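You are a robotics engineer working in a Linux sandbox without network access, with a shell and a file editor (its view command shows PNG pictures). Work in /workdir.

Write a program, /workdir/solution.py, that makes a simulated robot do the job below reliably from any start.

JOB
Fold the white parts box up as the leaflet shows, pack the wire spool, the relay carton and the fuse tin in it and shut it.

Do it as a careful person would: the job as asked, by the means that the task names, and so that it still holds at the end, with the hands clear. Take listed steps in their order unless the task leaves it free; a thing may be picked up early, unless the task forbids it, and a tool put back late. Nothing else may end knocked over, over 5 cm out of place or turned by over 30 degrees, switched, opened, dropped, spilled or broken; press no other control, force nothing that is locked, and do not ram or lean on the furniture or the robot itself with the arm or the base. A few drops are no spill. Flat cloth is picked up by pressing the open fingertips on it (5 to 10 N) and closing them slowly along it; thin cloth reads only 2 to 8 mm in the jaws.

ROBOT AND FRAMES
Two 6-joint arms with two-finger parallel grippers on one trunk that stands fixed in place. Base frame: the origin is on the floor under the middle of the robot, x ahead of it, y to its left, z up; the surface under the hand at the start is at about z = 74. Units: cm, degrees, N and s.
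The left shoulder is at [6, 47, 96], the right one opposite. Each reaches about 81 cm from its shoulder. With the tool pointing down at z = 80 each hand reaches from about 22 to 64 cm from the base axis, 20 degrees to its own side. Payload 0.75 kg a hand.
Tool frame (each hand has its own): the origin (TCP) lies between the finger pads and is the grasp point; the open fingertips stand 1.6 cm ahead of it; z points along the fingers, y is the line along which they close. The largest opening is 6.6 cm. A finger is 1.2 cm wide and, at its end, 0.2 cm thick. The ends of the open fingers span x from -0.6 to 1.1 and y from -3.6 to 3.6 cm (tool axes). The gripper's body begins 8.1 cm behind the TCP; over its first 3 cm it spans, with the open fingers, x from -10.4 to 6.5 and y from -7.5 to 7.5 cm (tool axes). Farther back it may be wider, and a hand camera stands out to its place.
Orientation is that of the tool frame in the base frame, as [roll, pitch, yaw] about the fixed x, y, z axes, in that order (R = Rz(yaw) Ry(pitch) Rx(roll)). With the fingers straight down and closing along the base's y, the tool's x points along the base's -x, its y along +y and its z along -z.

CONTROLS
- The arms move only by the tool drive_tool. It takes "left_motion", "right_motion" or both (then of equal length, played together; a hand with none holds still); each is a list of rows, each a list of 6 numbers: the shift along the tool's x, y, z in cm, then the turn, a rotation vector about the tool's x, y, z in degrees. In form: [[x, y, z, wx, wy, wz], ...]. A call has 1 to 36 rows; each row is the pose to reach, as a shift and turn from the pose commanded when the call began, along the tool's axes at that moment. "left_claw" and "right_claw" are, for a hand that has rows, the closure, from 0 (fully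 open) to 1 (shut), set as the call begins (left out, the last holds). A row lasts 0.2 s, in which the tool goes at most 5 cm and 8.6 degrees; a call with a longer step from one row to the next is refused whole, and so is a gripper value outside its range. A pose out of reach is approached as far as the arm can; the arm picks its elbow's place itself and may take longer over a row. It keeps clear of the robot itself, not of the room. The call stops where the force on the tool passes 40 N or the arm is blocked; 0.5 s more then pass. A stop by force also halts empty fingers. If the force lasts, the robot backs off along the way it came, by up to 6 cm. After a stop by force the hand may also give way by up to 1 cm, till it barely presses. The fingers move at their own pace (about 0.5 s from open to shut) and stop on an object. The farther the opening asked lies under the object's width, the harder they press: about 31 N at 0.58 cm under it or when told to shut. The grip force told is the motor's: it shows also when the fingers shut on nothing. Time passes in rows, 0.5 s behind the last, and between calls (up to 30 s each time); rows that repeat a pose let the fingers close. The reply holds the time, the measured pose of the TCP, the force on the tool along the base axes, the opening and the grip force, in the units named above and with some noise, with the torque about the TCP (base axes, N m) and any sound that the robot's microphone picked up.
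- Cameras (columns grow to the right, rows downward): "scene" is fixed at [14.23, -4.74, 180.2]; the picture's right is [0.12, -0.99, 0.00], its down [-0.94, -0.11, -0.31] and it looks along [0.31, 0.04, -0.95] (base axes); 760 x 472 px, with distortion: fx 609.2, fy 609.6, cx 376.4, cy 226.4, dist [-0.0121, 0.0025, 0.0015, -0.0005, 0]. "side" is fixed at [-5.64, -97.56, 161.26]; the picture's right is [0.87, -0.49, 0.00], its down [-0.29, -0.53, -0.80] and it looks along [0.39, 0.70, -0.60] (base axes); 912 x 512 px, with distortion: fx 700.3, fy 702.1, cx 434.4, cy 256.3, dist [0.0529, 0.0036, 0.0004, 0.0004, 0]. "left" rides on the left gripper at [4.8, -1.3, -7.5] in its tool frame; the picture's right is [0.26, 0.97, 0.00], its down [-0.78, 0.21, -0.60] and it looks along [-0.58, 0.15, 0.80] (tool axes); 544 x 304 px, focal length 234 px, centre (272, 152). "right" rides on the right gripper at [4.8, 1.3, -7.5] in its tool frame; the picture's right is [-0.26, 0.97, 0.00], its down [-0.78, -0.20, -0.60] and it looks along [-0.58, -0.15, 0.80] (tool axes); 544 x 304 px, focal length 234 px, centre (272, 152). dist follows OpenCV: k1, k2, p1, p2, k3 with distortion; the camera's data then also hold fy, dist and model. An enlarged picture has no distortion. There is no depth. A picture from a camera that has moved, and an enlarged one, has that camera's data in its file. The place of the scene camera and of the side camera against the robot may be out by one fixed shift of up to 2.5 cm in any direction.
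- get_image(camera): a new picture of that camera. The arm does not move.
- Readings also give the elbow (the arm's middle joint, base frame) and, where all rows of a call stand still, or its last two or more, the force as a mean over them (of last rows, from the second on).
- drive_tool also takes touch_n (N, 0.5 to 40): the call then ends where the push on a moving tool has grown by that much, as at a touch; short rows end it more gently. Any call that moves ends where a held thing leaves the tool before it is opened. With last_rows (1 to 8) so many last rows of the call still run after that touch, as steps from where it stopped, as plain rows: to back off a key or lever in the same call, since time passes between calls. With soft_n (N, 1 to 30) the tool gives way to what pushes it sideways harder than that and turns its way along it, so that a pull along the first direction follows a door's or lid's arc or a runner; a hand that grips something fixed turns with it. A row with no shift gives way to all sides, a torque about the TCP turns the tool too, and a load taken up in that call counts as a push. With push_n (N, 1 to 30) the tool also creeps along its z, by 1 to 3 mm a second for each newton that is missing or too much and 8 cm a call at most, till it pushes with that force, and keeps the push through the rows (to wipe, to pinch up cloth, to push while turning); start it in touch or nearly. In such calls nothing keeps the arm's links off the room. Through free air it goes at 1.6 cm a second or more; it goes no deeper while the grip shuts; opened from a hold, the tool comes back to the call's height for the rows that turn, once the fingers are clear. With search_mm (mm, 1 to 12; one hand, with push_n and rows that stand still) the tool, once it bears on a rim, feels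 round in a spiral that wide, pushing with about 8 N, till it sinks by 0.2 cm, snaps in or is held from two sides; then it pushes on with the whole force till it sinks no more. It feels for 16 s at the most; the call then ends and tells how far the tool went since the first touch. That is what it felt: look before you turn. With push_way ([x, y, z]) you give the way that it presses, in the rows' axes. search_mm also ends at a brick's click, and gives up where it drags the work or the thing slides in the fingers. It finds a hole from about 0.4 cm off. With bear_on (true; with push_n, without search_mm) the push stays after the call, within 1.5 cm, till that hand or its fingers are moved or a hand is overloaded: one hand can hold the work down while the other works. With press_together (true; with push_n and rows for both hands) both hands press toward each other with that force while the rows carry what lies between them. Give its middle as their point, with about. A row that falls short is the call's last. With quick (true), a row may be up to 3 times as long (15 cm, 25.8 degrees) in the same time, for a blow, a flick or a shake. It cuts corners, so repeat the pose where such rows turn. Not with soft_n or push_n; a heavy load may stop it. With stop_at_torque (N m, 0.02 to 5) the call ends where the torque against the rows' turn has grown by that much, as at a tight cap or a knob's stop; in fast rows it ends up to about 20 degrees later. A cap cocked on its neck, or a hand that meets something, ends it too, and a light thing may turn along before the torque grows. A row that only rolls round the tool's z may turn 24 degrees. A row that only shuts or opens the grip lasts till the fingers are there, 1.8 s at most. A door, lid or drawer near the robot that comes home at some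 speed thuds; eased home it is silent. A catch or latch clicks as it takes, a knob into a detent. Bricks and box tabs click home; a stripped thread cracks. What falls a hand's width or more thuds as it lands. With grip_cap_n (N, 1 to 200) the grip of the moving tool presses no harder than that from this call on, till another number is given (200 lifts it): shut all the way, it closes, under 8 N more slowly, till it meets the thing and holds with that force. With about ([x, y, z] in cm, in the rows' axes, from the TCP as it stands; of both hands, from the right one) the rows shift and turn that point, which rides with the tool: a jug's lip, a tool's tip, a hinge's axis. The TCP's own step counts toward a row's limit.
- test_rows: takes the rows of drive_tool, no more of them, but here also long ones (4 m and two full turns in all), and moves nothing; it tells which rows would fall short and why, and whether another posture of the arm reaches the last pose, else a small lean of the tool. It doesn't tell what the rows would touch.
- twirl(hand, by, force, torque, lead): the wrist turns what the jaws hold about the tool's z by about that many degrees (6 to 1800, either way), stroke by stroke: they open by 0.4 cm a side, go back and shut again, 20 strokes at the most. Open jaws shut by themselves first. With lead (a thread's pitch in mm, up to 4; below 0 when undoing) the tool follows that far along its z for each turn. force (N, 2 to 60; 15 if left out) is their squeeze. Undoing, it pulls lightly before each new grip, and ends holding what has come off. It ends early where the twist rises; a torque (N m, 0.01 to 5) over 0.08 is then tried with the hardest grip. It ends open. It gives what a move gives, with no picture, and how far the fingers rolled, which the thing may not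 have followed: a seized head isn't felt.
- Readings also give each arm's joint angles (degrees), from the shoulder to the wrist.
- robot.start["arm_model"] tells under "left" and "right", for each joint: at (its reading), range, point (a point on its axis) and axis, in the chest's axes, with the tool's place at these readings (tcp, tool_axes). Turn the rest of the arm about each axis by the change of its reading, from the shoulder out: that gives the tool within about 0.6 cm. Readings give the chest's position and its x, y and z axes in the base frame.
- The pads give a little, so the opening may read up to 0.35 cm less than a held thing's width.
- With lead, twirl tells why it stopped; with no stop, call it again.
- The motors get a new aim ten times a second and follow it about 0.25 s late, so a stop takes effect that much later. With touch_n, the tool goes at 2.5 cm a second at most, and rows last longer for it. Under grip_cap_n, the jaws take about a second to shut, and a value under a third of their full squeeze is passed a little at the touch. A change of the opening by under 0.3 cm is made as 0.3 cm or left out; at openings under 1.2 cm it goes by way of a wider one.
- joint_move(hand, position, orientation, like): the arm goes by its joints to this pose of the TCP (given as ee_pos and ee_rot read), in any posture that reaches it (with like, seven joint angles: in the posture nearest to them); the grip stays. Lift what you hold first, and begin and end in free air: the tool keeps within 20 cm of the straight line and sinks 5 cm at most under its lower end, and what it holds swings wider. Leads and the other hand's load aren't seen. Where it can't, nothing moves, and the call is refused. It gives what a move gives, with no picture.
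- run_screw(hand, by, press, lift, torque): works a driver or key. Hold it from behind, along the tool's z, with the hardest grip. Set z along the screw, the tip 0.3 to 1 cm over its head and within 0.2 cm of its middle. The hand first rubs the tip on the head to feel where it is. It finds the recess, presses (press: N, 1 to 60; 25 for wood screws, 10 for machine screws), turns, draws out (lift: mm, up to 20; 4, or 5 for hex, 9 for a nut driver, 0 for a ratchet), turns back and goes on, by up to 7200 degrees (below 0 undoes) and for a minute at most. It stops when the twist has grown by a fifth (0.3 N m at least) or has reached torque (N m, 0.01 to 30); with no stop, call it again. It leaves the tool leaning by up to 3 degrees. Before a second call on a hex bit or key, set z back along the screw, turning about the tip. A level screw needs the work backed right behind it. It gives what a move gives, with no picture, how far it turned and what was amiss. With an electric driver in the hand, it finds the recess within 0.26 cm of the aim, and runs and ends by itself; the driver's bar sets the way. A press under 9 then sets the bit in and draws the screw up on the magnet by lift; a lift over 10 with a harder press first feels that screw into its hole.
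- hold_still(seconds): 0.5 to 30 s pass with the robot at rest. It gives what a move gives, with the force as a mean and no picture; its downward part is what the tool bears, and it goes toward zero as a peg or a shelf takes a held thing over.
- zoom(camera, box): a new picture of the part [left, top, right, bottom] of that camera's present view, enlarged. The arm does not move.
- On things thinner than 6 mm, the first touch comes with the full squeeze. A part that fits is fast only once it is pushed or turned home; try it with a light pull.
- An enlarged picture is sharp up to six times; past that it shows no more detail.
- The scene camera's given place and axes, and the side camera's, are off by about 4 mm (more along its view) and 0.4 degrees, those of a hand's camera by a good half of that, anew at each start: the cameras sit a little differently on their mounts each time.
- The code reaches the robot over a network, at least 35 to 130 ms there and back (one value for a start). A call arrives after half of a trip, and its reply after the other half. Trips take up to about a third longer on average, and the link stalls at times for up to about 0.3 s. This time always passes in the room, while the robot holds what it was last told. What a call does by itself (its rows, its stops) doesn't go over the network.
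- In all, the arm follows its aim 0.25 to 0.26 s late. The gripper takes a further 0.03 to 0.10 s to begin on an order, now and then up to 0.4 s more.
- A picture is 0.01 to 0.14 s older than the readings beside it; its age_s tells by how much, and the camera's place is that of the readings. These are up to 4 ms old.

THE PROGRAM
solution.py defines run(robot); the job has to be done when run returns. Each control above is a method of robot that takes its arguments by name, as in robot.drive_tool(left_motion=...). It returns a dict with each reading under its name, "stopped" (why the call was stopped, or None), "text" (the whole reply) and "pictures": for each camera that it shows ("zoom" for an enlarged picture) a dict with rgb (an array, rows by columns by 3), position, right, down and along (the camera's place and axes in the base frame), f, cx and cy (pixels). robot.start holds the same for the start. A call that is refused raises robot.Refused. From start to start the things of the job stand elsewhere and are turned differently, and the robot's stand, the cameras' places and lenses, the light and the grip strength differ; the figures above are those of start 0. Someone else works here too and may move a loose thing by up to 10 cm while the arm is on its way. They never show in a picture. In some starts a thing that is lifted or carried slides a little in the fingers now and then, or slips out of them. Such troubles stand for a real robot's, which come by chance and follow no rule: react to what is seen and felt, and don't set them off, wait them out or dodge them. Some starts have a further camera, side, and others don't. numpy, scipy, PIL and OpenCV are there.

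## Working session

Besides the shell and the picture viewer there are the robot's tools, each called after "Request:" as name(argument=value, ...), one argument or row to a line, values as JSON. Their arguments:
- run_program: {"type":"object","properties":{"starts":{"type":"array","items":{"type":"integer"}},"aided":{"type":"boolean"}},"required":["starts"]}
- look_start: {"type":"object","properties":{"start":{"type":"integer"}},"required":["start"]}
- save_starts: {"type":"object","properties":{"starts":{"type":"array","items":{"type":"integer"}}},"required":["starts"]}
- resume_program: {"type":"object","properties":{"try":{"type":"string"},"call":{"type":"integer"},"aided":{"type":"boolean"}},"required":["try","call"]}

Start 0 reads:
time_s: 0.0
left_ee_pos: [32.94, 12.81, 100.02]
left_ee_rot: [179.0, -0.8, 179.8]
left_ft_force: [-0.1, 0.0, 0.0]
left_moment: [0.04, -0.01, -0.03]
left_opening: 6.6
left_gripper_force: 0.0
left_joint angles: [51.8, 16.3, 0.0, 79.7, 0.0, 85.2, 51.5]
left_elbow: [14.82, 35.89, 123.09]
right_ee_pos: [32.07, -14.82, 106.41]
right_ee_rot: [-179.1, -0.8, -179.7]
right_ft_force: [0.4, 0.2, -0.2]
right_moment: [0.0, -0.03, -0.01]
right_opening: 6.6
right_gripper_force: 0.0
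right_joint angles: [51.0, 11.7, 0.0, 74.0, 0.1, 95.5, 50.6]
right_elbow: [13.52, -37.7, 124.19]
chest position: [0.01, 0.01, 96.0]
chest axes: [[1.0, 0.0, 0.0], [0.0, 1.0, 0.0], [0.0, 0.0, 1.0]]
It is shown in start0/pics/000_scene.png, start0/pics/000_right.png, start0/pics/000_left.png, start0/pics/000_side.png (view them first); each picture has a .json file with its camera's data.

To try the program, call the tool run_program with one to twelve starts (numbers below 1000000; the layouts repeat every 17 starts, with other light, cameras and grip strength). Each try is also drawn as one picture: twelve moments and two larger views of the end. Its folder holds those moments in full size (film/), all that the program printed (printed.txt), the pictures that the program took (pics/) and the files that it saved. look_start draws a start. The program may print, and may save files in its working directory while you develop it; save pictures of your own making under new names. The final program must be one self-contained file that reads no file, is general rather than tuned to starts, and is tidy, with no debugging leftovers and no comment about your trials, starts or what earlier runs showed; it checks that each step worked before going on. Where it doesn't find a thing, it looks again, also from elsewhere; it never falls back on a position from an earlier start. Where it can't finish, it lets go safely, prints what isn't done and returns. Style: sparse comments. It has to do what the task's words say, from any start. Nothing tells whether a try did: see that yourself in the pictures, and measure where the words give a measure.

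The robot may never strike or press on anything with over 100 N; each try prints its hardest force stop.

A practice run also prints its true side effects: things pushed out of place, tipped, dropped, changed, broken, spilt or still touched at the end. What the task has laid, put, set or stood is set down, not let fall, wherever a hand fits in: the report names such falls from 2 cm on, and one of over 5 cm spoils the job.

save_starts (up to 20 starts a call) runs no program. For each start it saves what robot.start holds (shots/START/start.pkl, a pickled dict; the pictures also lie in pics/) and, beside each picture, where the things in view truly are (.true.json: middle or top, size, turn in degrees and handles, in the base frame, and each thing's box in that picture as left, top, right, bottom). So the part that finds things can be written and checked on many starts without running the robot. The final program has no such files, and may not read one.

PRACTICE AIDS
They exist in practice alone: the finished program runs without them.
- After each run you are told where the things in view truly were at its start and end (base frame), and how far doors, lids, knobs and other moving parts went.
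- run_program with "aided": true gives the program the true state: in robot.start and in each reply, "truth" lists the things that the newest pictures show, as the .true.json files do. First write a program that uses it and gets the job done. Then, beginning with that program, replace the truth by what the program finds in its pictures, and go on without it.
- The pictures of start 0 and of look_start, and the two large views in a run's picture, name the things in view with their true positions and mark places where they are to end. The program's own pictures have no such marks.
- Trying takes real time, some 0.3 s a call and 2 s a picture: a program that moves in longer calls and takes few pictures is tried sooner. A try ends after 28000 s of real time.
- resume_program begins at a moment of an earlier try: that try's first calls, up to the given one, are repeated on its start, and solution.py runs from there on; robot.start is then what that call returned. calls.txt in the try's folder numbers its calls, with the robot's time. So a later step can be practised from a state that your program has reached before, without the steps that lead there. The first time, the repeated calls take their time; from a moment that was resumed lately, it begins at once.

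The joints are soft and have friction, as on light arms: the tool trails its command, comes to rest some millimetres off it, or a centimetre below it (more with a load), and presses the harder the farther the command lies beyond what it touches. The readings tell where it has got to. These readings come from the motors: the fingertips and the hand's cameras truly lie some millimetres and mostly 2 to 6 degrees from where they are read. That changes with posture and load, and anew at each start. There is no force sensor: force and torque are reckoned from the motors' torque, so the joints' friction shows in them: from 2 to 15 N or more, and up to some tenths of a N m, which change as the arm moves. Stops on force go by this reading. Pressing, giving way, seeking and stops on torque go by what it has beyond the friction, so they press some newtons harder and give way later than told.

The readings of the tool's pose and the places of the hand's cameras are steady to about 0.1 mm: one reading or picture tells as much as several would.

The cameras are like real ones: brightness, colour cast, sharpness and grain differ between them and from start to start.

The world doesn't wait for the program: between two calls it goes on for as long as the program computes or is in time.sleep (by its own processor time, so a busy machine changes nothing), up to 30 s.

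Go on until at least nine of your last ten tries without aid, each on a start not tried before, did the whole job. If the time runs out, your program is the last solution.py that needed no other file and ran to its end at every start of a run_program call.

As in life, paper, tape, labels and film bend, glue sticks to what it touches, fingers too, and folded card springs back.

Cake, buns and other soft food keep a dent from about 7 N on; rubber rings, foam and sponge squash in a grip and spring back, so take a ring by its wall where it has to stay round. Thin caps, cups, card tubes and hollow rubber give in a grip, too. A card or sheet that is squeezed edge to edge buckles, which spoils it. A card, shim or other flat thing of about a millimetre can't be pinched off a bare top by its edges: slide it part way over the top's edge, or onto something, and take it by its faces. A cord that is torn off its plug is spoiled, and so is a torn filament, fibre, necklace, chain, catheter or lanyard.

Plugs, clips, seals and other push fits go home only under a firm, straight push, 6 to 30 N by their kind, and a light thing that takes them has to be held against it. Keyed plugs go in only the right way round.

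```bash
cd /workdir; ls -laR . | head -60; nproc; free -g; python3 -c "import cv2, scipy, numpy; print(cv2.__version__, scipy.__version__, numpy.__version__)"
```

```text
.:
total 16
drwxr-xr-x  4 agent agent 4096 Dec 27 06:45 .
drwxr-xr-x 22 root  root  4096 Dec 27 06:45 ..
drwxr-xr-x  2 agent agent 4096 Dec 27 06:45 pics
drwxr-xr-x  3 agent agent 4096 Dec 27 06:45 start0

./pics:
total 8
drwxr-xr-x 2 agent agent 4096 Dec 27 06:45 .
drwxr-xr-x 4 agent agent 4096 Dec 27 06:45 ..

./start0:
total 12
drwxr-xr-x 3 agent agent 4096 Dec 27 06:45 .
drwxr-xr-x 4 agent agent 4096 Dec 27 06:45 ..
drwxr-xr-x 2 agent agent 4096 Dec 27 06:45 pics

./start0/pics:
total 1516
drwxr-xr-x 2 agent agent   4096 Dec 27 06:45 .
drwxr-xr-x 3 agent agent   4096 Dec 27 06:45 ..
-rw-r--r-- 1 agent agent    196 Jan  1  1970 000_left.json
-rw-r--r-- 1 agent agent 242584 Jan  1  1970 000_left.png
-rw-r--r-- 1 agent agent    199 Jan  1  1970 000_right.json
-rw-r--r-- 1 agent agent 225720 Jan  1  1970 000_right.png
-rw-r--r-- 1 agent agent    272 Jan  1  1970 000_scene.json
-rw-r--r-- 1 agent agent 512468 Jan  1  1970 000_scene.png
-rw-r--r-- 1 agent agent    274 Jan  1  1970 000_side.json
-rw-r--r-- 1 agent agent 533912 Jan  1  1970 000_side.png
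2
               total        used        free      shared  buff/cache   available
Mem:               3           0           3           0           0           3
Swap:              0           0           0
4.12.0 1.16.1 2.3.5
```

View /workdir/start0/pics/000_scene.png

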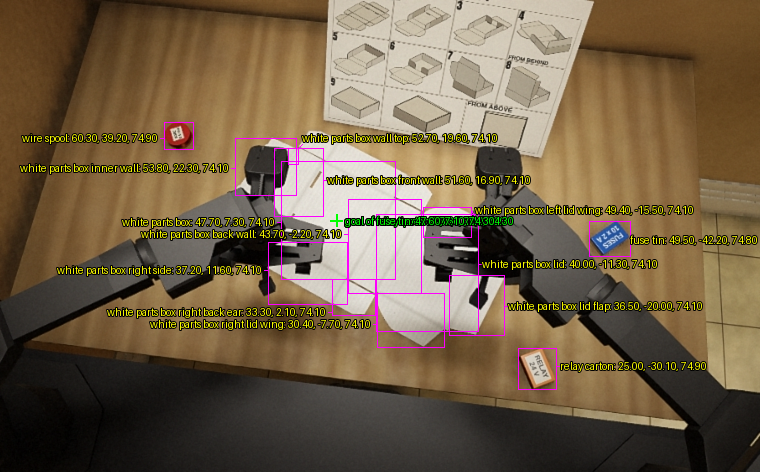

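View /workdir/start0/pics/000_side.png

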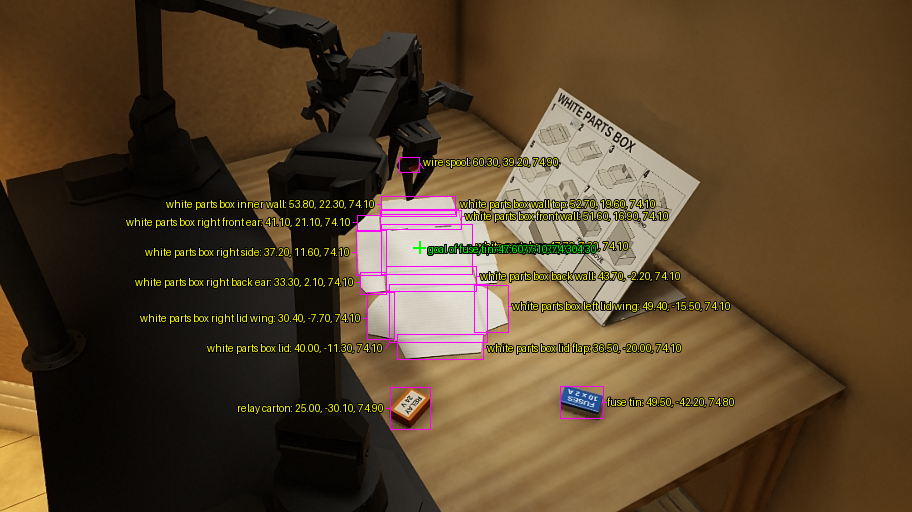

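View /workdir/start0/pics/000_left.png

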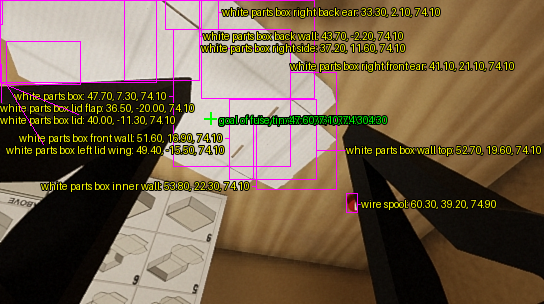

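View /workdir/start0/pics/000_right.png

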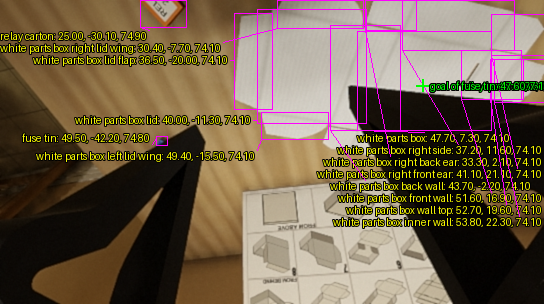

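Request:
save_starts(
  starts=[0,1,2,3,4,5,6,7,8,9,10,11,12,13,14,15,16],
)

```text
shots/0: start.pkl, pics/000_scene.true.json, pics/000_right.true.json, pics/000_left.true.json, pics/000_side.true.json
shots/1: start.pkl, pics/000_scene.true.json, pics/000_right.true.json, pics/000_left.true.json, pics/000_side.true.json
shots/2: start.pkl, pics/000_scene.true.json, pics/000_right.true.json, pics/000_left.true.json, pics/000_side.true.json
shots/3: start.pkl, pics/000_scene.true.json, pics/000_right.true.json, pics/000_left.true.json, pics/000_side.true.json
shots/4: start.pkl, pics/000_scene.true.json, pics/000_right.true.json, pics/000_left.true.json, pics/000_side.true.json
shots/5: start.pkl, pics/000_scene.true.json, pics/000_right.true.json, pics/000_left.true.json, pics/000_side.true.json
shots/6: start.pkl, pics/000_scene.true.json, pics/000_right.true.json, pics/000_left.true.json, pics/000_side.true.json
shots/7: start.pkl, pics/000_scene.true.json, pics/000_right.true.json, pics/000_left.true.json, pics/000_side.true.json
shots/8: start.pkl, pics/000_scene.true.json, pics/000_right.true.json, pics/000_left.true.json, pics/000_side.true.json
shots/9: start.pkl, pics/000_scene.true.json, pics/000_right.true.json, pics/000_left.true.json, pics/000_side.true.json
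shots/10: start.pkl, pics/000_scene.true.json, pics/000_right.true.json, pics/000_left.true.json, pics/000_side.true.json
shots/11: start.pkl, pics/000_scene.true.json, pics/000_right.true.json, pics/000_left.true.json, pics/000_side.true.json
shots/12: start.pkl, pics/000_scene.true.json, pics/000_right.true.json, pics/000_left.true.json, pics/000_side.true.json
shots/13: start.pkl, pics/000_scene.true.json, pics/000_right.true.json, pics/000_left.true.json, pics/000_side.true.json
shots/14: start.pkl, pics/000_scene.true.json, pics/000_right.true.json, pics/000_left.true.json, pics/000_side.true.json
shots/15: start.pkl, pics/000_scene.true.json, pics/000_right.true.json, pics/000_left.true.json, pics/000_side.true.json
shots/16: start.pkl, pics/000_scene.true.json, pics/000_right.true.json, pics/000_left.true.json, pics/000_side.true.json
```

```bash
cd /workdir; cat start0/pics/*.json; ls shots shots/0 shots/0/pics
```

```text
{"position": [28.37, 11.33, 107.57], "right": [-0.2518, 0.9675, 0.0196], "down": [0.7845, 0.1923, 0.5896], "along": [0.5667, 0.1639, -0.8075], "f": 234.3, "cx": 272.0, "cy": 152.0, "age_s": 0.096}{"position": [27.33, -13.41, 113.93], "right": [0.2498, 0.9681, -0.0189], "down": [0.7851, -0.1911, 0.5891], "along": [0.5667, -0.1619, -0.8078], "f": 234.3, "cx": 272.0, "cy": 152.0, "age_s": 0.092}{"position": [14.23, -4.74, 180.2], "right": [0.1168, -0.9932, 0.0], "down": [-0.944, -0.111, -0.3106], "along": [0.3085, 0.0363, -0.9505], "f": 609.2, "cx": 376.4, "cy": 226.4, "fy": 609.6, "dist": [-0.0121, 0.0025, 0.0015, -0.0005, 0], "model": "radial", "age_s": 0.093}{"position": [-5.64, -97.56, 161.26], "right": [0.8741, -0.4858, 0.0], "down": [-0.2926, -0.5265, -0.7982], "along": [0.3878, 0.6977, -0.6024], "f": 700.3, "cx": 434.4, "cy": 256.3, "fy":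 702.1, "dist": [0.0529, 0.0036, 0.0004, 0.0004, 0], "model": "radial", "age_s": 0.087}shots:
0
1
10
11
12
13
14
15
16
2
3
4
5
6
7
8
9

shots/0:
pics
start.pkl

shots/0/pics:
000_left.json
000_left.png
000_left.true.json
000_right.json
000_right.png
000_right.true.json
000_scene.json
000_scene.png
000_scene.true.json
000_side.json
000_side.png
000_side.true.json
```

```bash
cd /workdir; cat shots/0/pics/000_scene.true.json; echo; python3 -c "
import pickle
d=pickle.load(open('shots/0/start.pkl','rb'))
for k,v in d.items():
    if k=='pictures':
        for c,p in v.items(): print(c,{a:(b.shape if a=='rgb' else b) for a,b in p.items()})
    else: print(k,v)
"
```

```text
{"time_s": 0.0, "things": [{"name": "white parts box", "centre": [47.7, 7.3, 74.1], "size": [17.3, 15.3, 0.3], "yaw": 158.0, "tilt": 0, "foot_top_z": [74.0, 74.3], "box": [281, 161, 395, 279]}, {"name": "wire spool", "centre": [60.3, 39.2, 74.9], "size": [4.8, 4.8, 1.8], "yaw": 27.0, "tilt": 0, "foot_top_z": [74.0, 75.8], "box": [164, 122, 193, 149]}, {"name": "white parts box inside", "top": [47.6, 7.1, 74.3], "size": [14.6, 11.6], "yaw": 158.0}, {"name": "relay carton", "centre": [25.0, -30.1, 74.9], "size": [5.6, 4.0, 1.9], "yaw": -153.0, "tilt": 0, "foot_top_z": [74.0, 75.9], "box": [518, 348, 556, 389]}, {"name": "fuse tin", "centre": [49.5, -42.2, 74.8], "size": [6.1, 3.7, 1.7], "yaw": 130.0, "tilt": 0, "foot_top_z": [74.0, 75.7], "box": [589, 221, 630, 256]}, {"name": "white parts box right side", "centre": [37.2, 11.6, 74.1], "moves": "turns", "axis": [0.38, 0.93, 0.0], "pivot": [39.7, 10.6, 74.1], "now": -0.0, "shut_open": [90.0, 0.0], "box": [268, 242, 347, 304]}, {"name": "white parts box right back ear", "centre": [33.3, 2.1, 74.1], "handles": [[32.9, -0.2, 74.1]], "moves": "turns", "axis":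 [-0.93, 0.38, 0.0], "pivot": [34.4, 4.8, 74.1], "now": 0.0, "shut_open": [90.0, 0.0], "box": [332, 279, 375, 315]}, {"name": "white parts box right front ear", "centre": [41.1, 21.1, 74.1], "handles": [[42.4, 23.0, 74.1]], "moves": "turns", "axis": [0.93, -0.38, 0.0], "pivot": [39.9, 18.4, 74.1], "now": -0.0, "shut_open": [90.0, 0.0]}, {"name": "white parts box back wall", "centre": [43.7, -2.2, 74.1], "moves": "turns", "axis": [-0.93, 0.38, 0.0], "pivot": [44.8, 0.2, 74.1], "now": -0.0, "shut_open": [90.0, 0.0], "box": [348, 199, 421, 293]}, {"name": "white parts box front wall", "centre": [51.6, 16.9, 74.1], "moves": "turns", "axis": [0.93, -0.38, 0.0], "pivot": [50.6, 14.4, 74.1], "now": -0.0, "shut_open": [90.0, 0.0], "box": [274, 148, 323, 216]}, {"name": "white parts box right lid wing", "centre": [30.4, -7.7, 74.1], "handles": [[28.4, -8.3, 74.1]], "moves": "turns", "axis": [0.38, 0.93, 0.0], "pivot": [32.4, -8.2, 74.1], "now": 0.0, "shut_open": [90.0, 0.0], "box": [377, 293, 444, 347]}, {"name": "white parts box lid flap", "centre": [36.5, -20.0, 74.1], "handles": [[35.9, -21.3, 74.1]], "moves": "turns", "axis": [-0.93, 0.38, 0.0], "pivot": [37.3, -17.9, 74.1], "now": 0.0, "shut_open": [90.0, 0.0], "box": [449, 275, 504, 335]}, {"name": "white parts box wall top", "centre": [52.7, 19.6, 74.1], "moves": "turns", "axis": [0.93, -0.38, 0.0], "pivot": [52.6, 19.3, 74.1], "now": -0.0, "shut_open": [90.0, 0.0], "box": [288, 148, 298, 164]}, {"name": "white parts box lid", "centre": [40.0, -11.3, 74.1], "moves": "turns", "axis": [-0.93, 0.38, 0.0], "pivot": [42.7, -4.7, 74.1], "now": 0.0, "shut_open": [90.0, 0.0], "box": [376, 214, 478, 331]}, {"name": "white parts box inner wall", "centre": [53.8, 22.3, 74.1], "handles": [[54.5, 24.0, 74.1]], "moves": "turns", "axis":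 [0.93, -0.38, 0.0], "pivot": [52.8, 19.9, 74.1], "now": -0.0, "shut_open": [90.0, 0.0], "box": [235, 138, 296, 195]}, {"name": "white parts box left lid wing", "centre": [49.4, -15.5, 74.1], "handles": [[50.4, -17.3, 74.1]], "moves": "turns", "axis": [-0.38, -0.93, 0.0], "pivot": [47.6, -14.4, 74.1], "now": 0.0, "shut_open": [90.0, 0.0], "box": [423, 207, 471, 237]}]}
stopped None
text time_s: 0.0
left_ee_pos: [32.94, 12.81, 100.02]
left_ee_rot: [179.0, -0.8, 179.8]
left_ft_force: [-0.1, 0.0, 0.0]
left_moment: [0.04, -0.01, -0.03]
left_opening: 6.6
left_gripper_force: 0.0
left_joint angles: [51.8, 16.3, 0.0, 79.7, 0.0, 85.2, 51.5]
left_elbow: [14.82, 35.89, 123.09]
right_ee_pos: [32.07, -14.82, 106.41]
right_ee_rot: [-179.1, -0.8, -179.7]
right_ft_force: [0.4, 0.2, -0.2]
right_moment: [0.0, -0.03, -0.01]
right_opening: 6.6
right_gripper_force: 0.0
right_joint angles: [51.0, 11.7, 0.0, 74.0, 0.1, 95.5, 50.6]
right_elbow: [13.52, -37.7, 124.19]
chest position: [0.01, 0.01, 96.0]
chest axes: [[1.0, 0.0, 0.0], [0.0, 1.0, 0.0], [0.0, 0.0, 1.0]]
time_s 0.0
left_ee_pos [32.94, 12.81, 100.02]
left_ee_rot [179.0, -0.8, 179.8]
left_ft_force [-0.1, 0.0, 0.0]
left_moment [0.04, -0.01, -0.03]
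left_opening 6.6
left_gripper_force 0.0
left_joint angles [51.8, 16.3, 0.0, 79.7, 0.0, 85.2, 51.5]
left_elbow [14.82, 35.89, 123.09]
right_ee_pos [32.07, -14.82, 106.41]
right_ee_rot [-179.1, -0.8, -179.7]
right_ft_force [0.4, 0.2, -0.2]
right_moment [0.0, -0.03, -0.01]
right_opening 6.6
right_gripper_force 0.0
right_joint angles [51.0, 11.7, 0.0, 74.0, 0.1, 95.5, 50.6]
right_elbow [13.52, -37.7, 124.19]
chest position [0.01, 0.01, 96.0]
chest axes [[1.0, 0.0, 0.0], [0.0, 1.0, 0.0], [0.0, 0.0, 1.0]]
scene {'position': array([ 14.23,  -4.74, 180.2 ]), 'right': array([ 0.1168, -0.9932,  0.    ]), 'down': array([-0.944 , -0.111 , -0.3106]), 'along': array([ 0.3085,  0.0363, -0.9505]), 'f': 609.2, 'cx': 376.4, 'cy': 226.4, 'fy': 609.6, 'dist': array([-0.0121,  0.0025,  0.0015, -0.0005,  0.    ]), 'model': 'radial', 'age_s': 0.093, 'rgb': (472, 760, 3)}
right {'position': array([ 27.33, -13.41, 113.93]), 'right': array([ 0.2498,  0.9681, -0.0189]), 'down': array([ 0.7851, -0.1911,  0.5891]), 'along': array([ 0.5667, -0.1619, -0.8078]), 'f': 234.3, 'cx': 272.0, 'cy': 152.0, 'age_s': 0.092, 'rgb': (304, 544, 3)}
left {'position': array([ 28.37,  11.33, 107.57]), 'right': array([-0.2518,  0.9675,  0.0196]), 'down': array([0.7845, 0.1923, 0.5896]), 'along': array([ 0.5667,  0.1639, -0.8075]), 'f': 234.3, 'cx': 272.0, 'cy': 152.0, 'age_s': 0.096, 'rgb': (304, 544, 3)}
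side {'position': array([ -5.64, -97.56, 161.26]), 'right': array([ 0.8741, -0.4858,  0.    ]), 'down': array([-0.2926, -0.5265, -0.7982]), 'along': array([ 0.3878,  0.6977, -0.6024]), 'f': 700.3, 'cx': 434.4, 'cy': 256.3, 'fy': 702.1, 'dist': array([0.0529, 0.0036, 0.0004, 0.0004, 0.    ]), 'model': 'radial', 'age_s': 0.087, 'rgb': (512, 912, 3)}
arm_model {'left': {'at': [51.77, 16.31, 0.0, 79.73, 0.04, 85.22, 51.49], 'range': [[-175.0, 175.0], [-104.0, 70.0], [0.0, 0.0], [2.0, 178.0], [-175.0, 175.0], [-105.0, 126.0], [-175.0, 175.0]], 'point': [[6.0, 47.0, -4.8], [6.0, 47.0, 0.0], [6.0, 47.0, 0.0], [14.75, 35.89, 27.12], [27.06, 20.27, 25.01], [33.21, 12.46, 23.96], [33.06, 12.63, 13.49]], 'axis': [[0.0, 0.0, -1.0], [0.7855, 0.6188, 0.0], [0.0, 0.0, 0.0], [0.7855, 0.6188, 0.0], [-0.6154, 0.7812, 0.1052], [0.7855, 0.6189, -0.0007], [0.0141, -0.0168, 0.9998]], 'slides': [False, False, False, False, False, False, False], 'tcp': [32.94, 12.79, 3.99], 'tool_axes': [[-0.9999, 0.0039, 0.0134], [0.0042, 0.9999, 0.0168], [-0.0134, 0.0168, -0.9998]]}, 'right': {'at': [50.97, 11.74, 0.0, 74.04, 0.06, 95.47, 50.59], 'range': [[-175.0, 175.0], [-104.0, 70.0], [0.0, 0.0], [2.0, 178.0], [-175.0, 175.0], [-105.0, 126.0], [-175.0, 175.0]], 'point': [[6.0, -47.0, -4.8], [6.0, -47.0, 0.0], [6.0, -47.0, 0.0], [13.52, -37.73, 28.16], [26.07, -22.23, 29.63], [32.35, -14.48, 30.37], [32.2, -14.66, 19.9]], 'axis': [[0.0, 0.0, 1.0], [-0.7769, 0.6297, 0.0], [0.0, 0.0, 0.0], [-0.7769, 0.6297, 0.0], [0.628, 0.7748, 0.0736], [-0.7769, 0.6296, 0.001], [-0.0146, -0.0163, -0.9998]], 'slides': [False, False, False, False, False, False, False], 'tcp': [32.07, -14.81, 10.4], 'tool_axes': [[-0.9999, -0.0059, 0.0139], [-0.0061, 0.9999, -0.0162], [-0.0138, -0.0163, -0.9998]]}}
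```

```bash
cd /workdir; mkdir -p v; python3 -c "
import cv2,numpy as np
ims=[cv2.imread(f'shots/{i}/pics/000_scene.png') for i in range(17)]
print([i.shape for i in ims])
ims=[cv2.resize(i,(608,378)) for i in ims]
for k,i in enumerate(ims): cv2.putText(i,str(k),(5,25),0,1,(0,255,0),2)
ims.append(ims[0]*0)
for a in range(2):
    s=ims[a*9:a*9+9]
    cv2.imwrite(f'v/m{a}.png',np.vstack([np.hstack(s[r*3:r*3+3]) for r in range(3)]))
"
```

```text
[(472, 760, 3), (472, 760, 3), (472, 760, 3), (472, 760, 3), (472, 760, 3), (472, 760, 3), (472, 760, 3), (472, 760, 3), (472, 760, 3), (472, 760, 3), (472, 760, 3), (472, 760, 3), (472, 760, 3), (472, 760, 3), (472, 760, 3), (472, 760, 3), (472, 760, 3)]
```

View /workdir/v/m0.png

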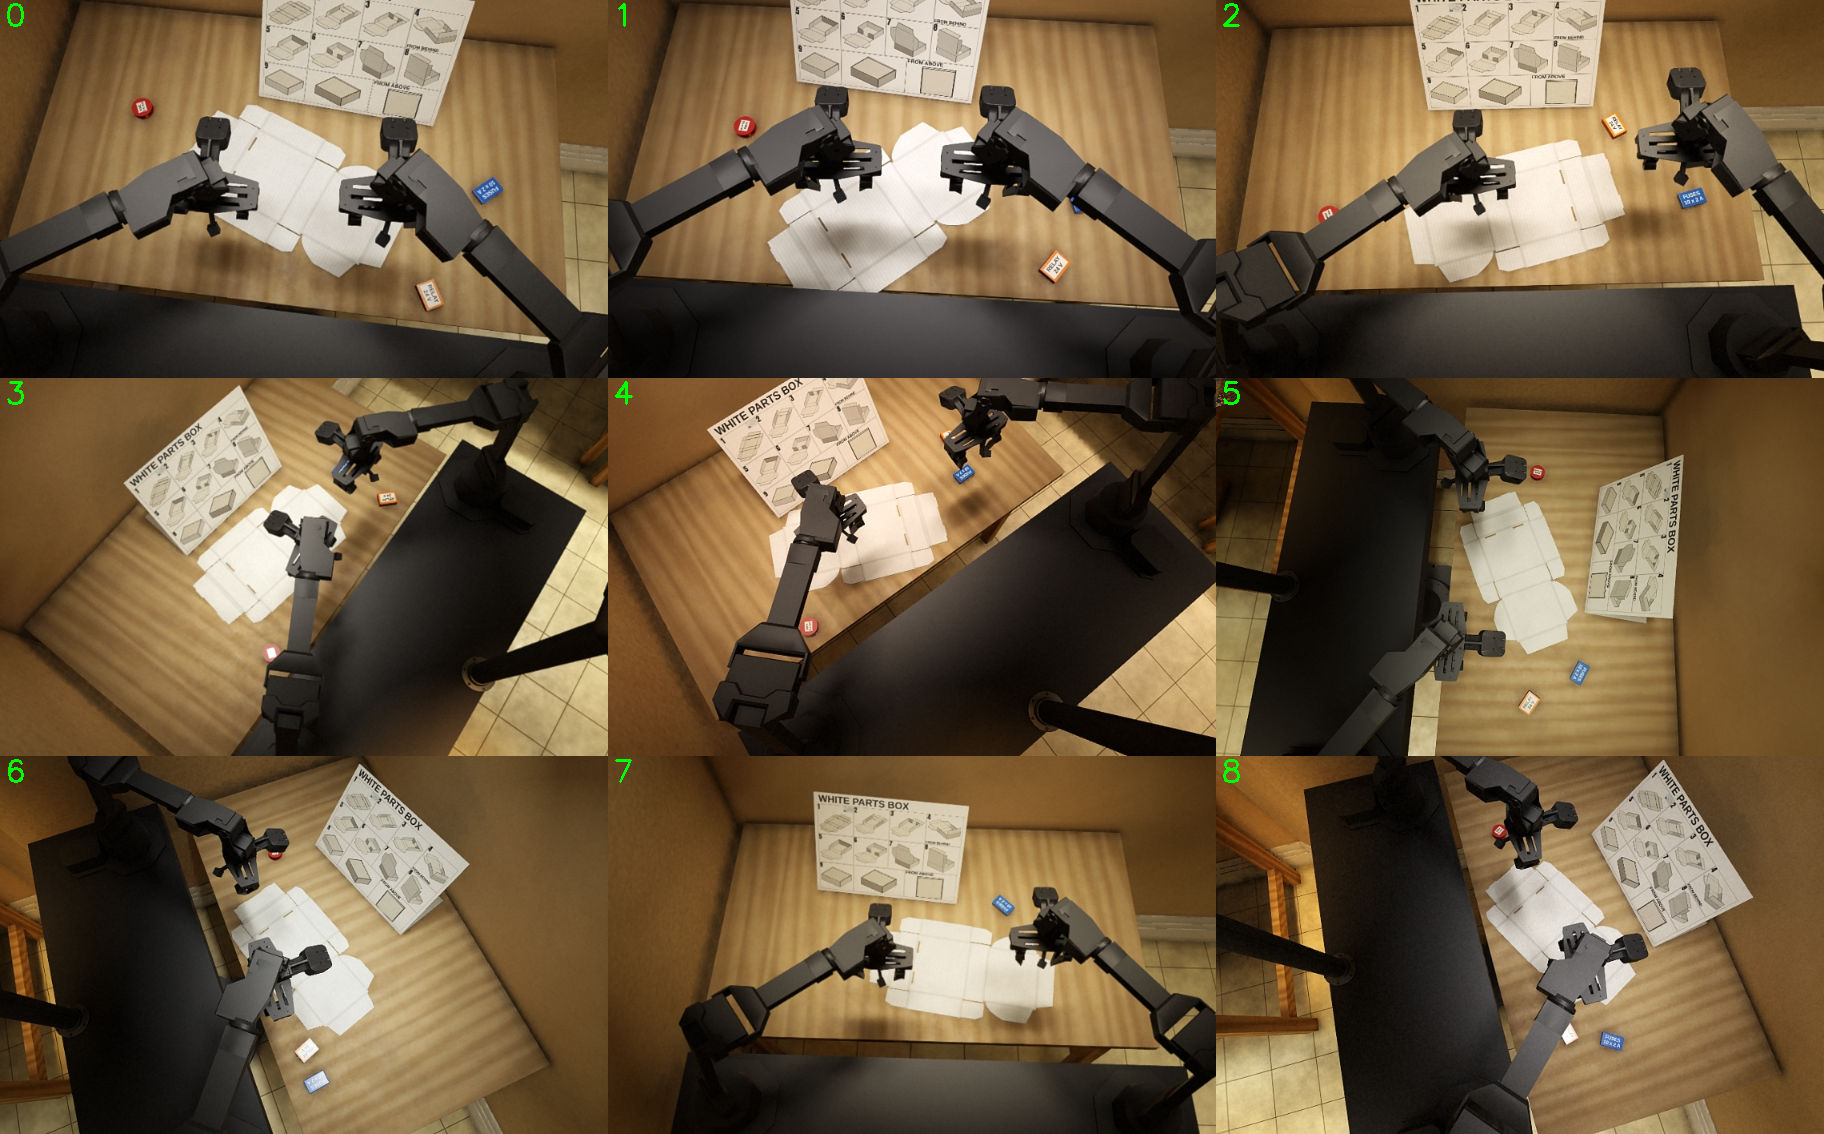

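View /workdir/v/m1.png

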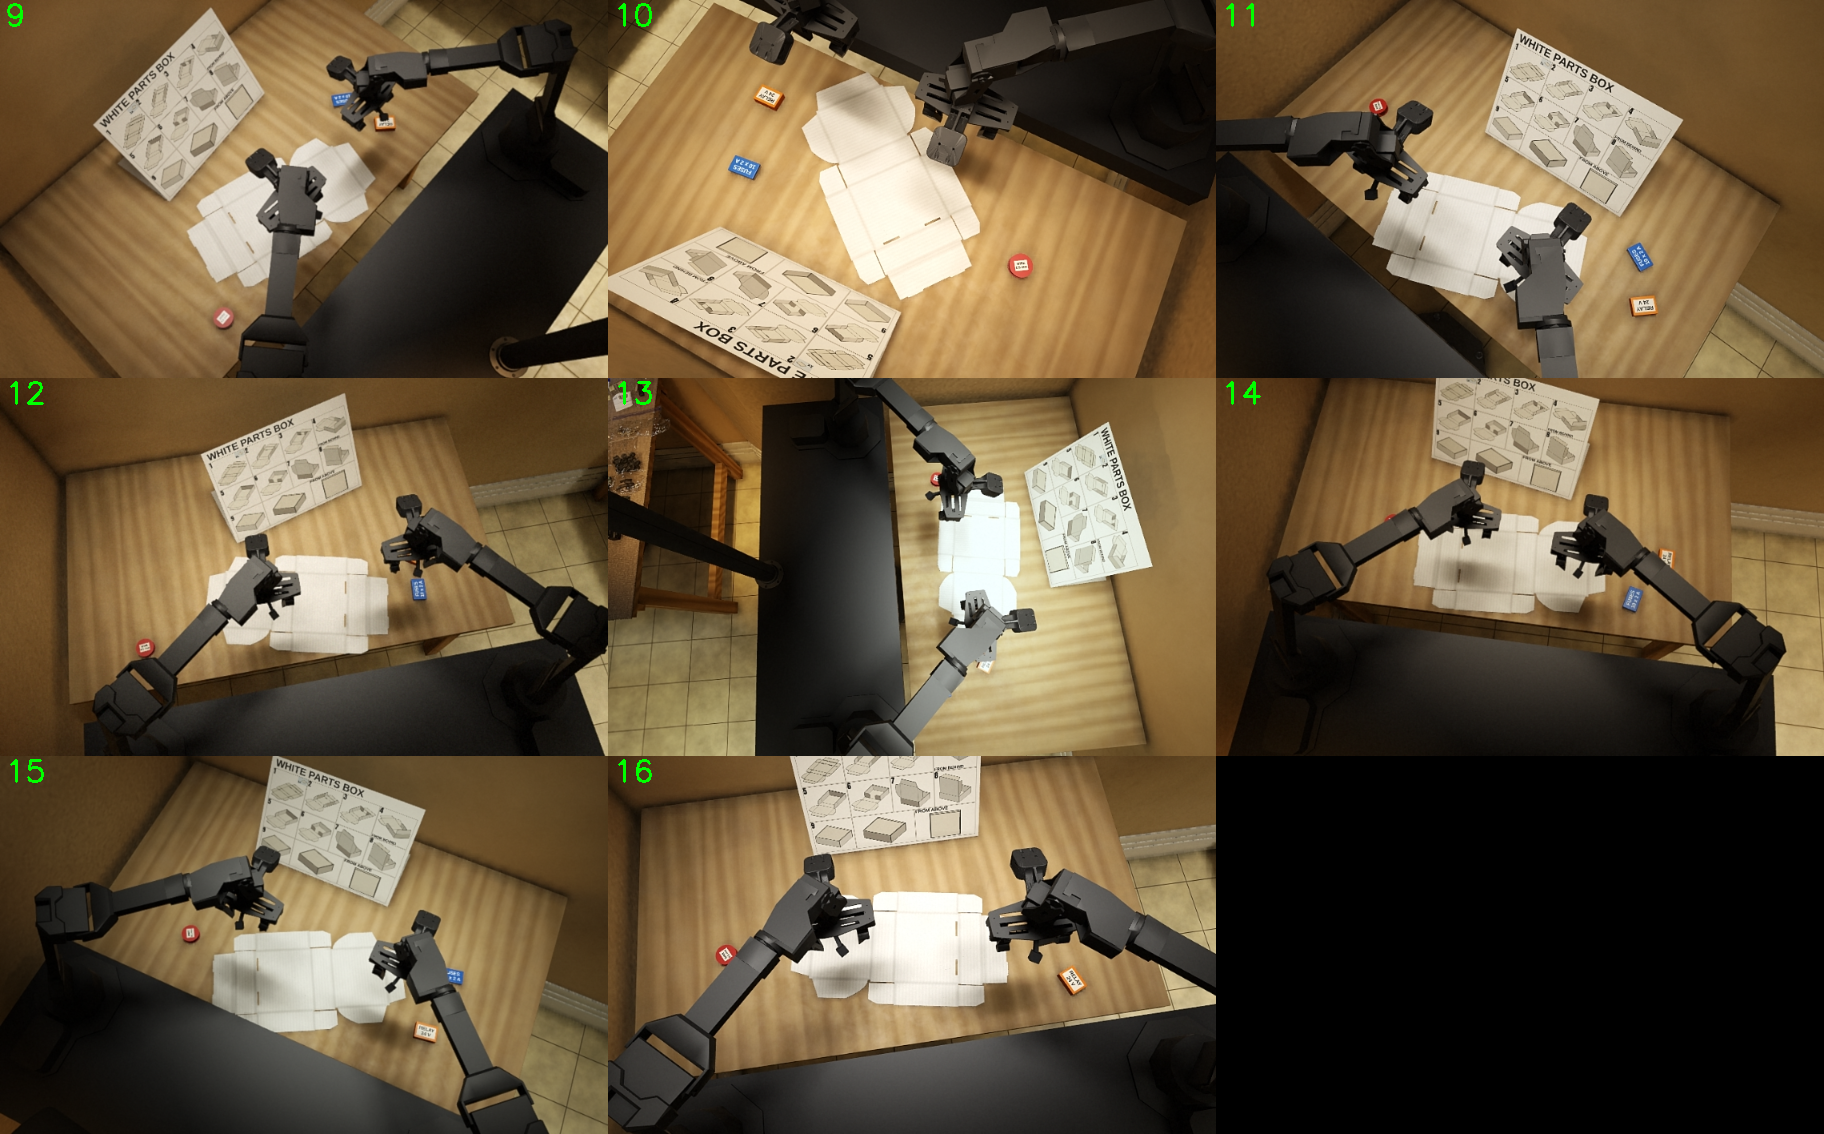

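```bash
cd /workdir; python3 -c "
import json,glob,pickle
for i in range(17):
    T={}
    for f in glob.glob(f'shots/{i}/pics/*.true.json'):
        for t in json.load(open(f))['things']: T.setdefault(t['name'],t)
    d=pickle.load(open(f'shots/{i}/start.pkl','rb'))
    print(i,[c for c in d['pictures']] if 'pictures' in d else [k for k in ('side',) if k in d], d['arm_model']['left']['point'][1], d['chest position'],d['left_ee_pos'],d['right_ee_pos'])
    for n in ['white parts box','white parts box inside','wire spool','relay carton','fuse tin']:
        t=T.get(n)
        if t: print('   ',n,t.get('centre',t.get('top')),t['size'],t['yaw'])
    print('   ',[n for n in T if not n.startswith('white') and n not in ('wire spool','relay carton','fuse tin')])
"
```

```text
0 ['scene', 'right', 'left', 'side'] [6.0, 47.0, 0.0] [0.01, 0.01, 96.0] [32.94, 12.81, 100.02] [32.07, -14.82, 106.41]
    white parts box [47.7, 7.3, 74.1] [17.3, 15.3, 0.3] 158.0
    white parts box inside [47.6, 7.1, 74.3] [14.6, 11.6] 158.0
    wire spool [60.3, 39.2, 74.9] [4.8, 4.8, 1.8] 27.0
    relay carton [25.0, -30.1, 74.9] [5.6, 4.0, 1.9] -153.0
    fuse tin [49.5, -42.2, 74.8] [6.1, 3.7, 1.7] 130.0
    []
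1 ['scene', 'right', 'left', 'side'] [6.0, 47.0, 0.0] [-0.01, -0.01, 95.98] [33.31, 11.71, 99.24] [33.01, -12.53, 103.02]
    white parts box [33.2, 9.9, 74.1] [17.3, 15.3, 0.3] -142.0
    white parts box inside [33.3, 9.8, 74.3] [14.6, 11.6] -142.0
    wire spool [54.4, 38.8, 74.9] [4.8, 4.8, 1.8] 175.0
    relay carton [26.2, -30.8, 74.9] [5.6, 4.0, 1.9] -39.0
    fuse tin [40.7, -38.1, 74.8] [6.1, 3.7, 1.7] -72.0
    []
2 ['scene', 'right', 'left', 'side'] [6.0, 47.0, 0.0] [-0.01, 0.0, 95.99] [34.98, 4.58, 98.13] [37.02, -29.78, 106.54]
    white parts box [38.8, -8.7, 74.1] [17.3, 15.3, 0.3] 14.0
    white parts box inside [38.8, -8.5, 74.3] [14.6, 11.6] 14.0
    wire spool [36.4, 41.0, 74.9] [4.8, 4.8, 1.8] 26.0
    relay carton [58.1, -28.0, 74.9] [5.6, 4.0, 1.9] -153.0
    fuse tin [38.9, -44.9, 74.8] [6.1, 3.7, 1.7] -76.0
    []
3 ['scene', 'right', 'left', 'side'] [6.0, 47.0, 0.0] [-0.0, -0.01, 95.98] [28.01, 7.31, 104.74] [31.37, -16.23, 106.35]
    white parts box [46.5, 7.3, 74.1] [17.3, 15.3, 0.3] 170.0
    white parts box inside [46.5, 7.1, 74.3] [14.6, 11.6] 170.0
    wire spool [26.8, 26.4, 74.9] [4.8, 4.8, 1.8] -37.0
    relay carton [26.6, -33.4, 74.9] [5.6, 4.0, 1.9] 44.0
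    fuse tin [44.4, -33.8, 74.8] [6.1, 3.7, 1.7] 91.0
    []
4 ['scene', 'right', 'left', 'side'] [6.0, 47.0, 0.0] [-0.0, 0.01, 96.0] [38.28, 16.7, 96.65] [36.52, -20.08, 97.93]
    white parts box [42.5, 4.4, 74.1] [17.3, 15.3, 0.3] -22.0
    white parts box inside [42.6, 4.5, 74.3] [14.6, 11.6] -22.0
    wire spool [30.6, 35.7, 74.9] [4.8, 4.8, 1.8] -29.0
    relay carton [54.7, -31.4, 74.9] [5.6, 4.0, 1.9] 170.0
    fuse tin [42.1, -27.3, 74.8] [6.1, 3.7, 1.7] 91.0
    []
5 ['scene', 'right', 'left', 'side'] [6.0, 47.0, 0.0] [0.01, -0.0, 95.98] [35.65, 21.89, 105.75] [33.07, -12.24, 101.41]
    white parts box [43.4, 15.7, 74.1] [17.3, 15.3, 0.3] -157.0
    white parts box inside [43.4, 15.5, 74.3] [14.6, 11.6] -157.0
    wire spool [50.7, 42.8, 74.9] [4.8, 4.8, 1.8] 169.0
    relay carton [50.8, -29.6, 74.9] [5.6, 4.0, 1.9] 57.0
    fuse tin [65.4, -20.6, 74.8] [6.1, 3.7, 1.7] -118.0
    []
6 ['scene', 'right', 'left', 'side'] [6.0, 47.0, 0.0] [0.0, 0.0, 95.99] [33.55, 11.22, 101.8] [30.66, -17.61, 106.28]
    white parts box [41.3, 2.3, 74.1] [17.3, 15.3, 0.3] -164.0
    white parts box inside [41.4, 2.2, 74.3] [14.6, 11.6] -164.0
    wire spool [48.2, 32.7, 74.9] [4.8, 4.8, 1.8] 70.0
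    relay carton [33.4, -30.1, 74.9] [5.6, 4.0, 1.9] -161.0
    fuse tin [32.7, -38.5, 74.8] [6.1, 3.7, 1.7] -175.0
    []
7 ['scene', 'right', 'left', 'side'] [6.0, 47.0, 0.0] [-0.0, 0.0, 96.0] [32.47, 14.06, 101.12] [36.01, -21.13, 103.07]
    white parts box [46.0, -1.4, 74.1] [17.3, 15.3, 0.3] 172.0
    white parts box inside [45.9, -1.6, 74.3] [14.6, 11.6] 172.0
    wire spool [38.2, 43.4, 74.9] [4.8, 4.8, 1.8] 162.0
    relay carton [58.8, -34.5, 74.9] [5.6, 4.0, 1.9] 71.0
    fuse tin [65.6, -20.0, 74.8] [6.1, 3.7, 1.7] 46.0
    []
8 ['scene', 'right', 'left', 'side'] [6.0, 47.0, 0.0] [0.0, -0.0, 95.99] [33.58, 11.1, 101.93] [36.72, -19.89, 102.79]
    white parts box [38.9, 2.6, 74.1] [17.3, 15.3, 0.3] -152.0
    white parts box inside [39.0, 2.4, 74.3] [14.6, 11.6] -152.0
    wire spool [32.5, 34.1, 74.9] [4.8, 4.8, 1.8] 35.0
    relay carton [34.8, -32.6, 74.9] [5.6, 4.0, 1.9] -77.0
    fuse tin [46.2, -38.2, 74.8] [6.1, 3.7, 1.7] -31.0
    []
9 ['scene', 'right', 'left', 'side'] [6.0, 47.0, 0.0] [-0.0, -0.01, 96.0] [32.86, 13.04, 102.82] [37.37, -18.33, 97.69]
    white parts box [44.6, 11.5, 74.1] [17.3, 15.3, 0.3] 165.0
    white parts box inside [44.5, 11.3, 74.3] [14.6, 11.6] 165.0
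    wire spool [34.0, 36.5, 74.9] [4.8, 4.8, 1.8] -87.0
    relay carton [38.7, -32.1, 74.9] [5.6, 4.0, 1.9] 45.0
    fuse tin [52.6, -30.0, 74.8] [6.1, 3.7, 1.7] 52.0
    []
10 ['scene', 'right', 'left', 'side'] [6.0, 47.0, 0.0] [0.0, 0.0, 95.98] [33.23, 12.07, 98.59] [32.14, -14.75, 102.27]
    white parts box [44.1, 5.5, 74.1] [17.3, 15.3, 0.3] 142.0
    white parts box inside [44.0, 5.3, 74.3] [14.6, 11.6] 142.0
    wire spool [44.9, 34.0, 74.9] [4.8, 4.8, 1.8] 123.0
    relay carton [36.0, -32.2, 74.9] [5.6, 4.0, 1.9] -89.0
    fuse tin [52.8, -27.8, 74.8] [6.1, 3.7, 1.7] -84.0
    []
11 ['scene', 'right', 'left', 'side'] [6.0, 47.0, 0.0] [0.01, -0.01, 95.99] [33.35, 11.64, 104.95] [37.41, -18.48, 99.16]
    white parts box [38.0, 6.2, 74.1] [17.3, 15.3, 0.3] -156.0
    white parts box inside [38.1, 6.0, 74.3] [14.6, 11.6] -156.0
    wire spool [51.5, 46.2, 74.9] [4.8, 4.8, 1.8] 62.0
    relay carton [51.2, -39.6, 74.9] [5.6, 4.0, 1.9] 133.0
    fuse tin [60.4, -32.9, 74.8] [6.1, 3.7, 1.7] 64.0
    []
12 ['scene', 'right', 'left', 'side'] [6.0, 47.0, 0.0] [0.0, -0.0, 96.0] [33.16, 12.28, 103.72] [36.19, -20.85, 104.1]
    white parts box [39.7, -2.2, 74.1] [17.3, 15.3, 0.3] -13.0
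    white parts box inside [39.8, -2.0, 74.3] [14.6, 11.6] -13.0
    wire spool [35.5, 46.5, 74.9] [4.8, 4.8, 1.8] -85.0
    relay carton [48.9, -31.9, 74.9] [5.6, 4.0, 1.9] 145.0
    fuse tin [38.4, -30.1, 74.8] [6.1, 3.7, 1.7] -8.0
    []
13 ['scene', 'right', 'left', 'side'] [6.0, 47.0, 0.0] [-0.01, -0.0, 96.0] [33.49, 11.25, 100.15] [36.11, -20.92, 100.03]
    white parts box [47.3, 9.4, 74.1] [17.3, 15.3, 0.3] 171.0
    white parts box inside [47.3, 9.2, 74.3] [14.6, 11.6] 171.0
    wire spool [34.9, 31.3, 74.9] [4.8, 4.8, 1.8] 156.0
    relay carton [43.9, -31.9, 74.9] [5.6, 4.0, 1.9] 57.0
    fuse tin [29.6, -38.1, 74.8] [6.1, 3.7, 1.7] -82.0
    []
14 ['scene', 'right', 'left', 'side'] [6.0, 47.0, 0.0] [-0.01, -0.0, 96.01] [39.12, 14.46, 96.98] [33.24, -11.87, 98.0]
    white parts box [40.0, 11.0, 74.1] [17.3, 15.3, 0.3] -176.0
    white parts box inside [40.0, 10.8, 74.3] [14.6, 11.6] -176.0
    wire spool [47.2, 37.9, 74.9] [4.8, 4.8, 1.8] -88.0
    relay carton [46.0, -36.6, 74.9] [5.6, 4.0, 1.9] 177.0
    fuse tin [34.1, -28.3, 74.8] [6.1, 3.7, 1.7] -16.0
    []
15 ['scene', 'right', 'left', 'side'] [6.0, 47.0, 0.0] [0.02, -0.01, 96.01] [33.2, 12.22, 105.01] [35.14, -22.59, 101.51]
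    white parts box [33.2, 4.6, 74.1] [17.3, 15.3, 0.3] -153.0
    white parts box inside [33.2, 4.5, 74.3] [14.6, 11.6] -153.0
    wire spool [34.4, 33.5, 74.9] [4.8, 4.8, 1.8] 31.0
    relay carton [35.0, -34.3, 74.9] [5.6, 4.0, 1.9] -81.0
    fuse tin [52.2, -35.6, 74.8] [6.1, 3.7, 1.7] -78.0
    []
16 ['scene', 'right', 'left', 'side'] [6.0, 47.0, 0.0] [0.0, 0.01, 95.99] [38.14, 16.82, 98.63] [31.96, -15.2, 104.67]
    white parts box [41.3, -0.9, 74.1] [17.3, 15.3, 0.3] -10.0
    white parts box inside [41.3, -0.8, 74.3] [14.6, 11.6] -10.0
    wire spool [45.8, 45.9, 74.9] [4.8, 4.8, 1.8] 29.0
    relay carton [28.3, -32.8, 74.9] [5.6, 4.0, 1.9] -157.0
    fuse tin [44.1, -28.8, 74.8] [6.1, 3.7, 1.7] 63.0
    []
```

```bash
cd /workdir; cat > solution.py <<'EOF'
import numpy as np, json
def run(robot):
    print(robot.start.keys())
    n=6
    L=[[0*(i+1)/n,25*(i+1)/n,-5*(i+1)/n,0,0,0] for i in range(n)]
    R=[[0*(i+1)/n,-25*(i+1)/n,-5*(i+1)/n,0,0,0] for i in range(n)]
    r=robot.drive_tool(left_motion=L,right_motion=R)
    print(r.keys()); print(r['text']); print(r.get('truth'))
    r=robot.get_image(camera='scene')
    print(r.keys()); print(r['text']); print(json.dumps(r.get('truth')))
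    for b in ([250,35,460,190],[250,45,355,120],[355,50,460,130],[250,100,355,185],[355,105,460,190],[280,180,570,350],[280,180,440,330],[420,190,570,350]):
        r=robot.zoom(camera='scene',box=b)
        print({k:(v if k!='rgb' else v.shape) for k,v in r['pictures']['zoom'].items()})
    r=robot.get_image(camera='side')
EOF
```

```text
(no output)
```

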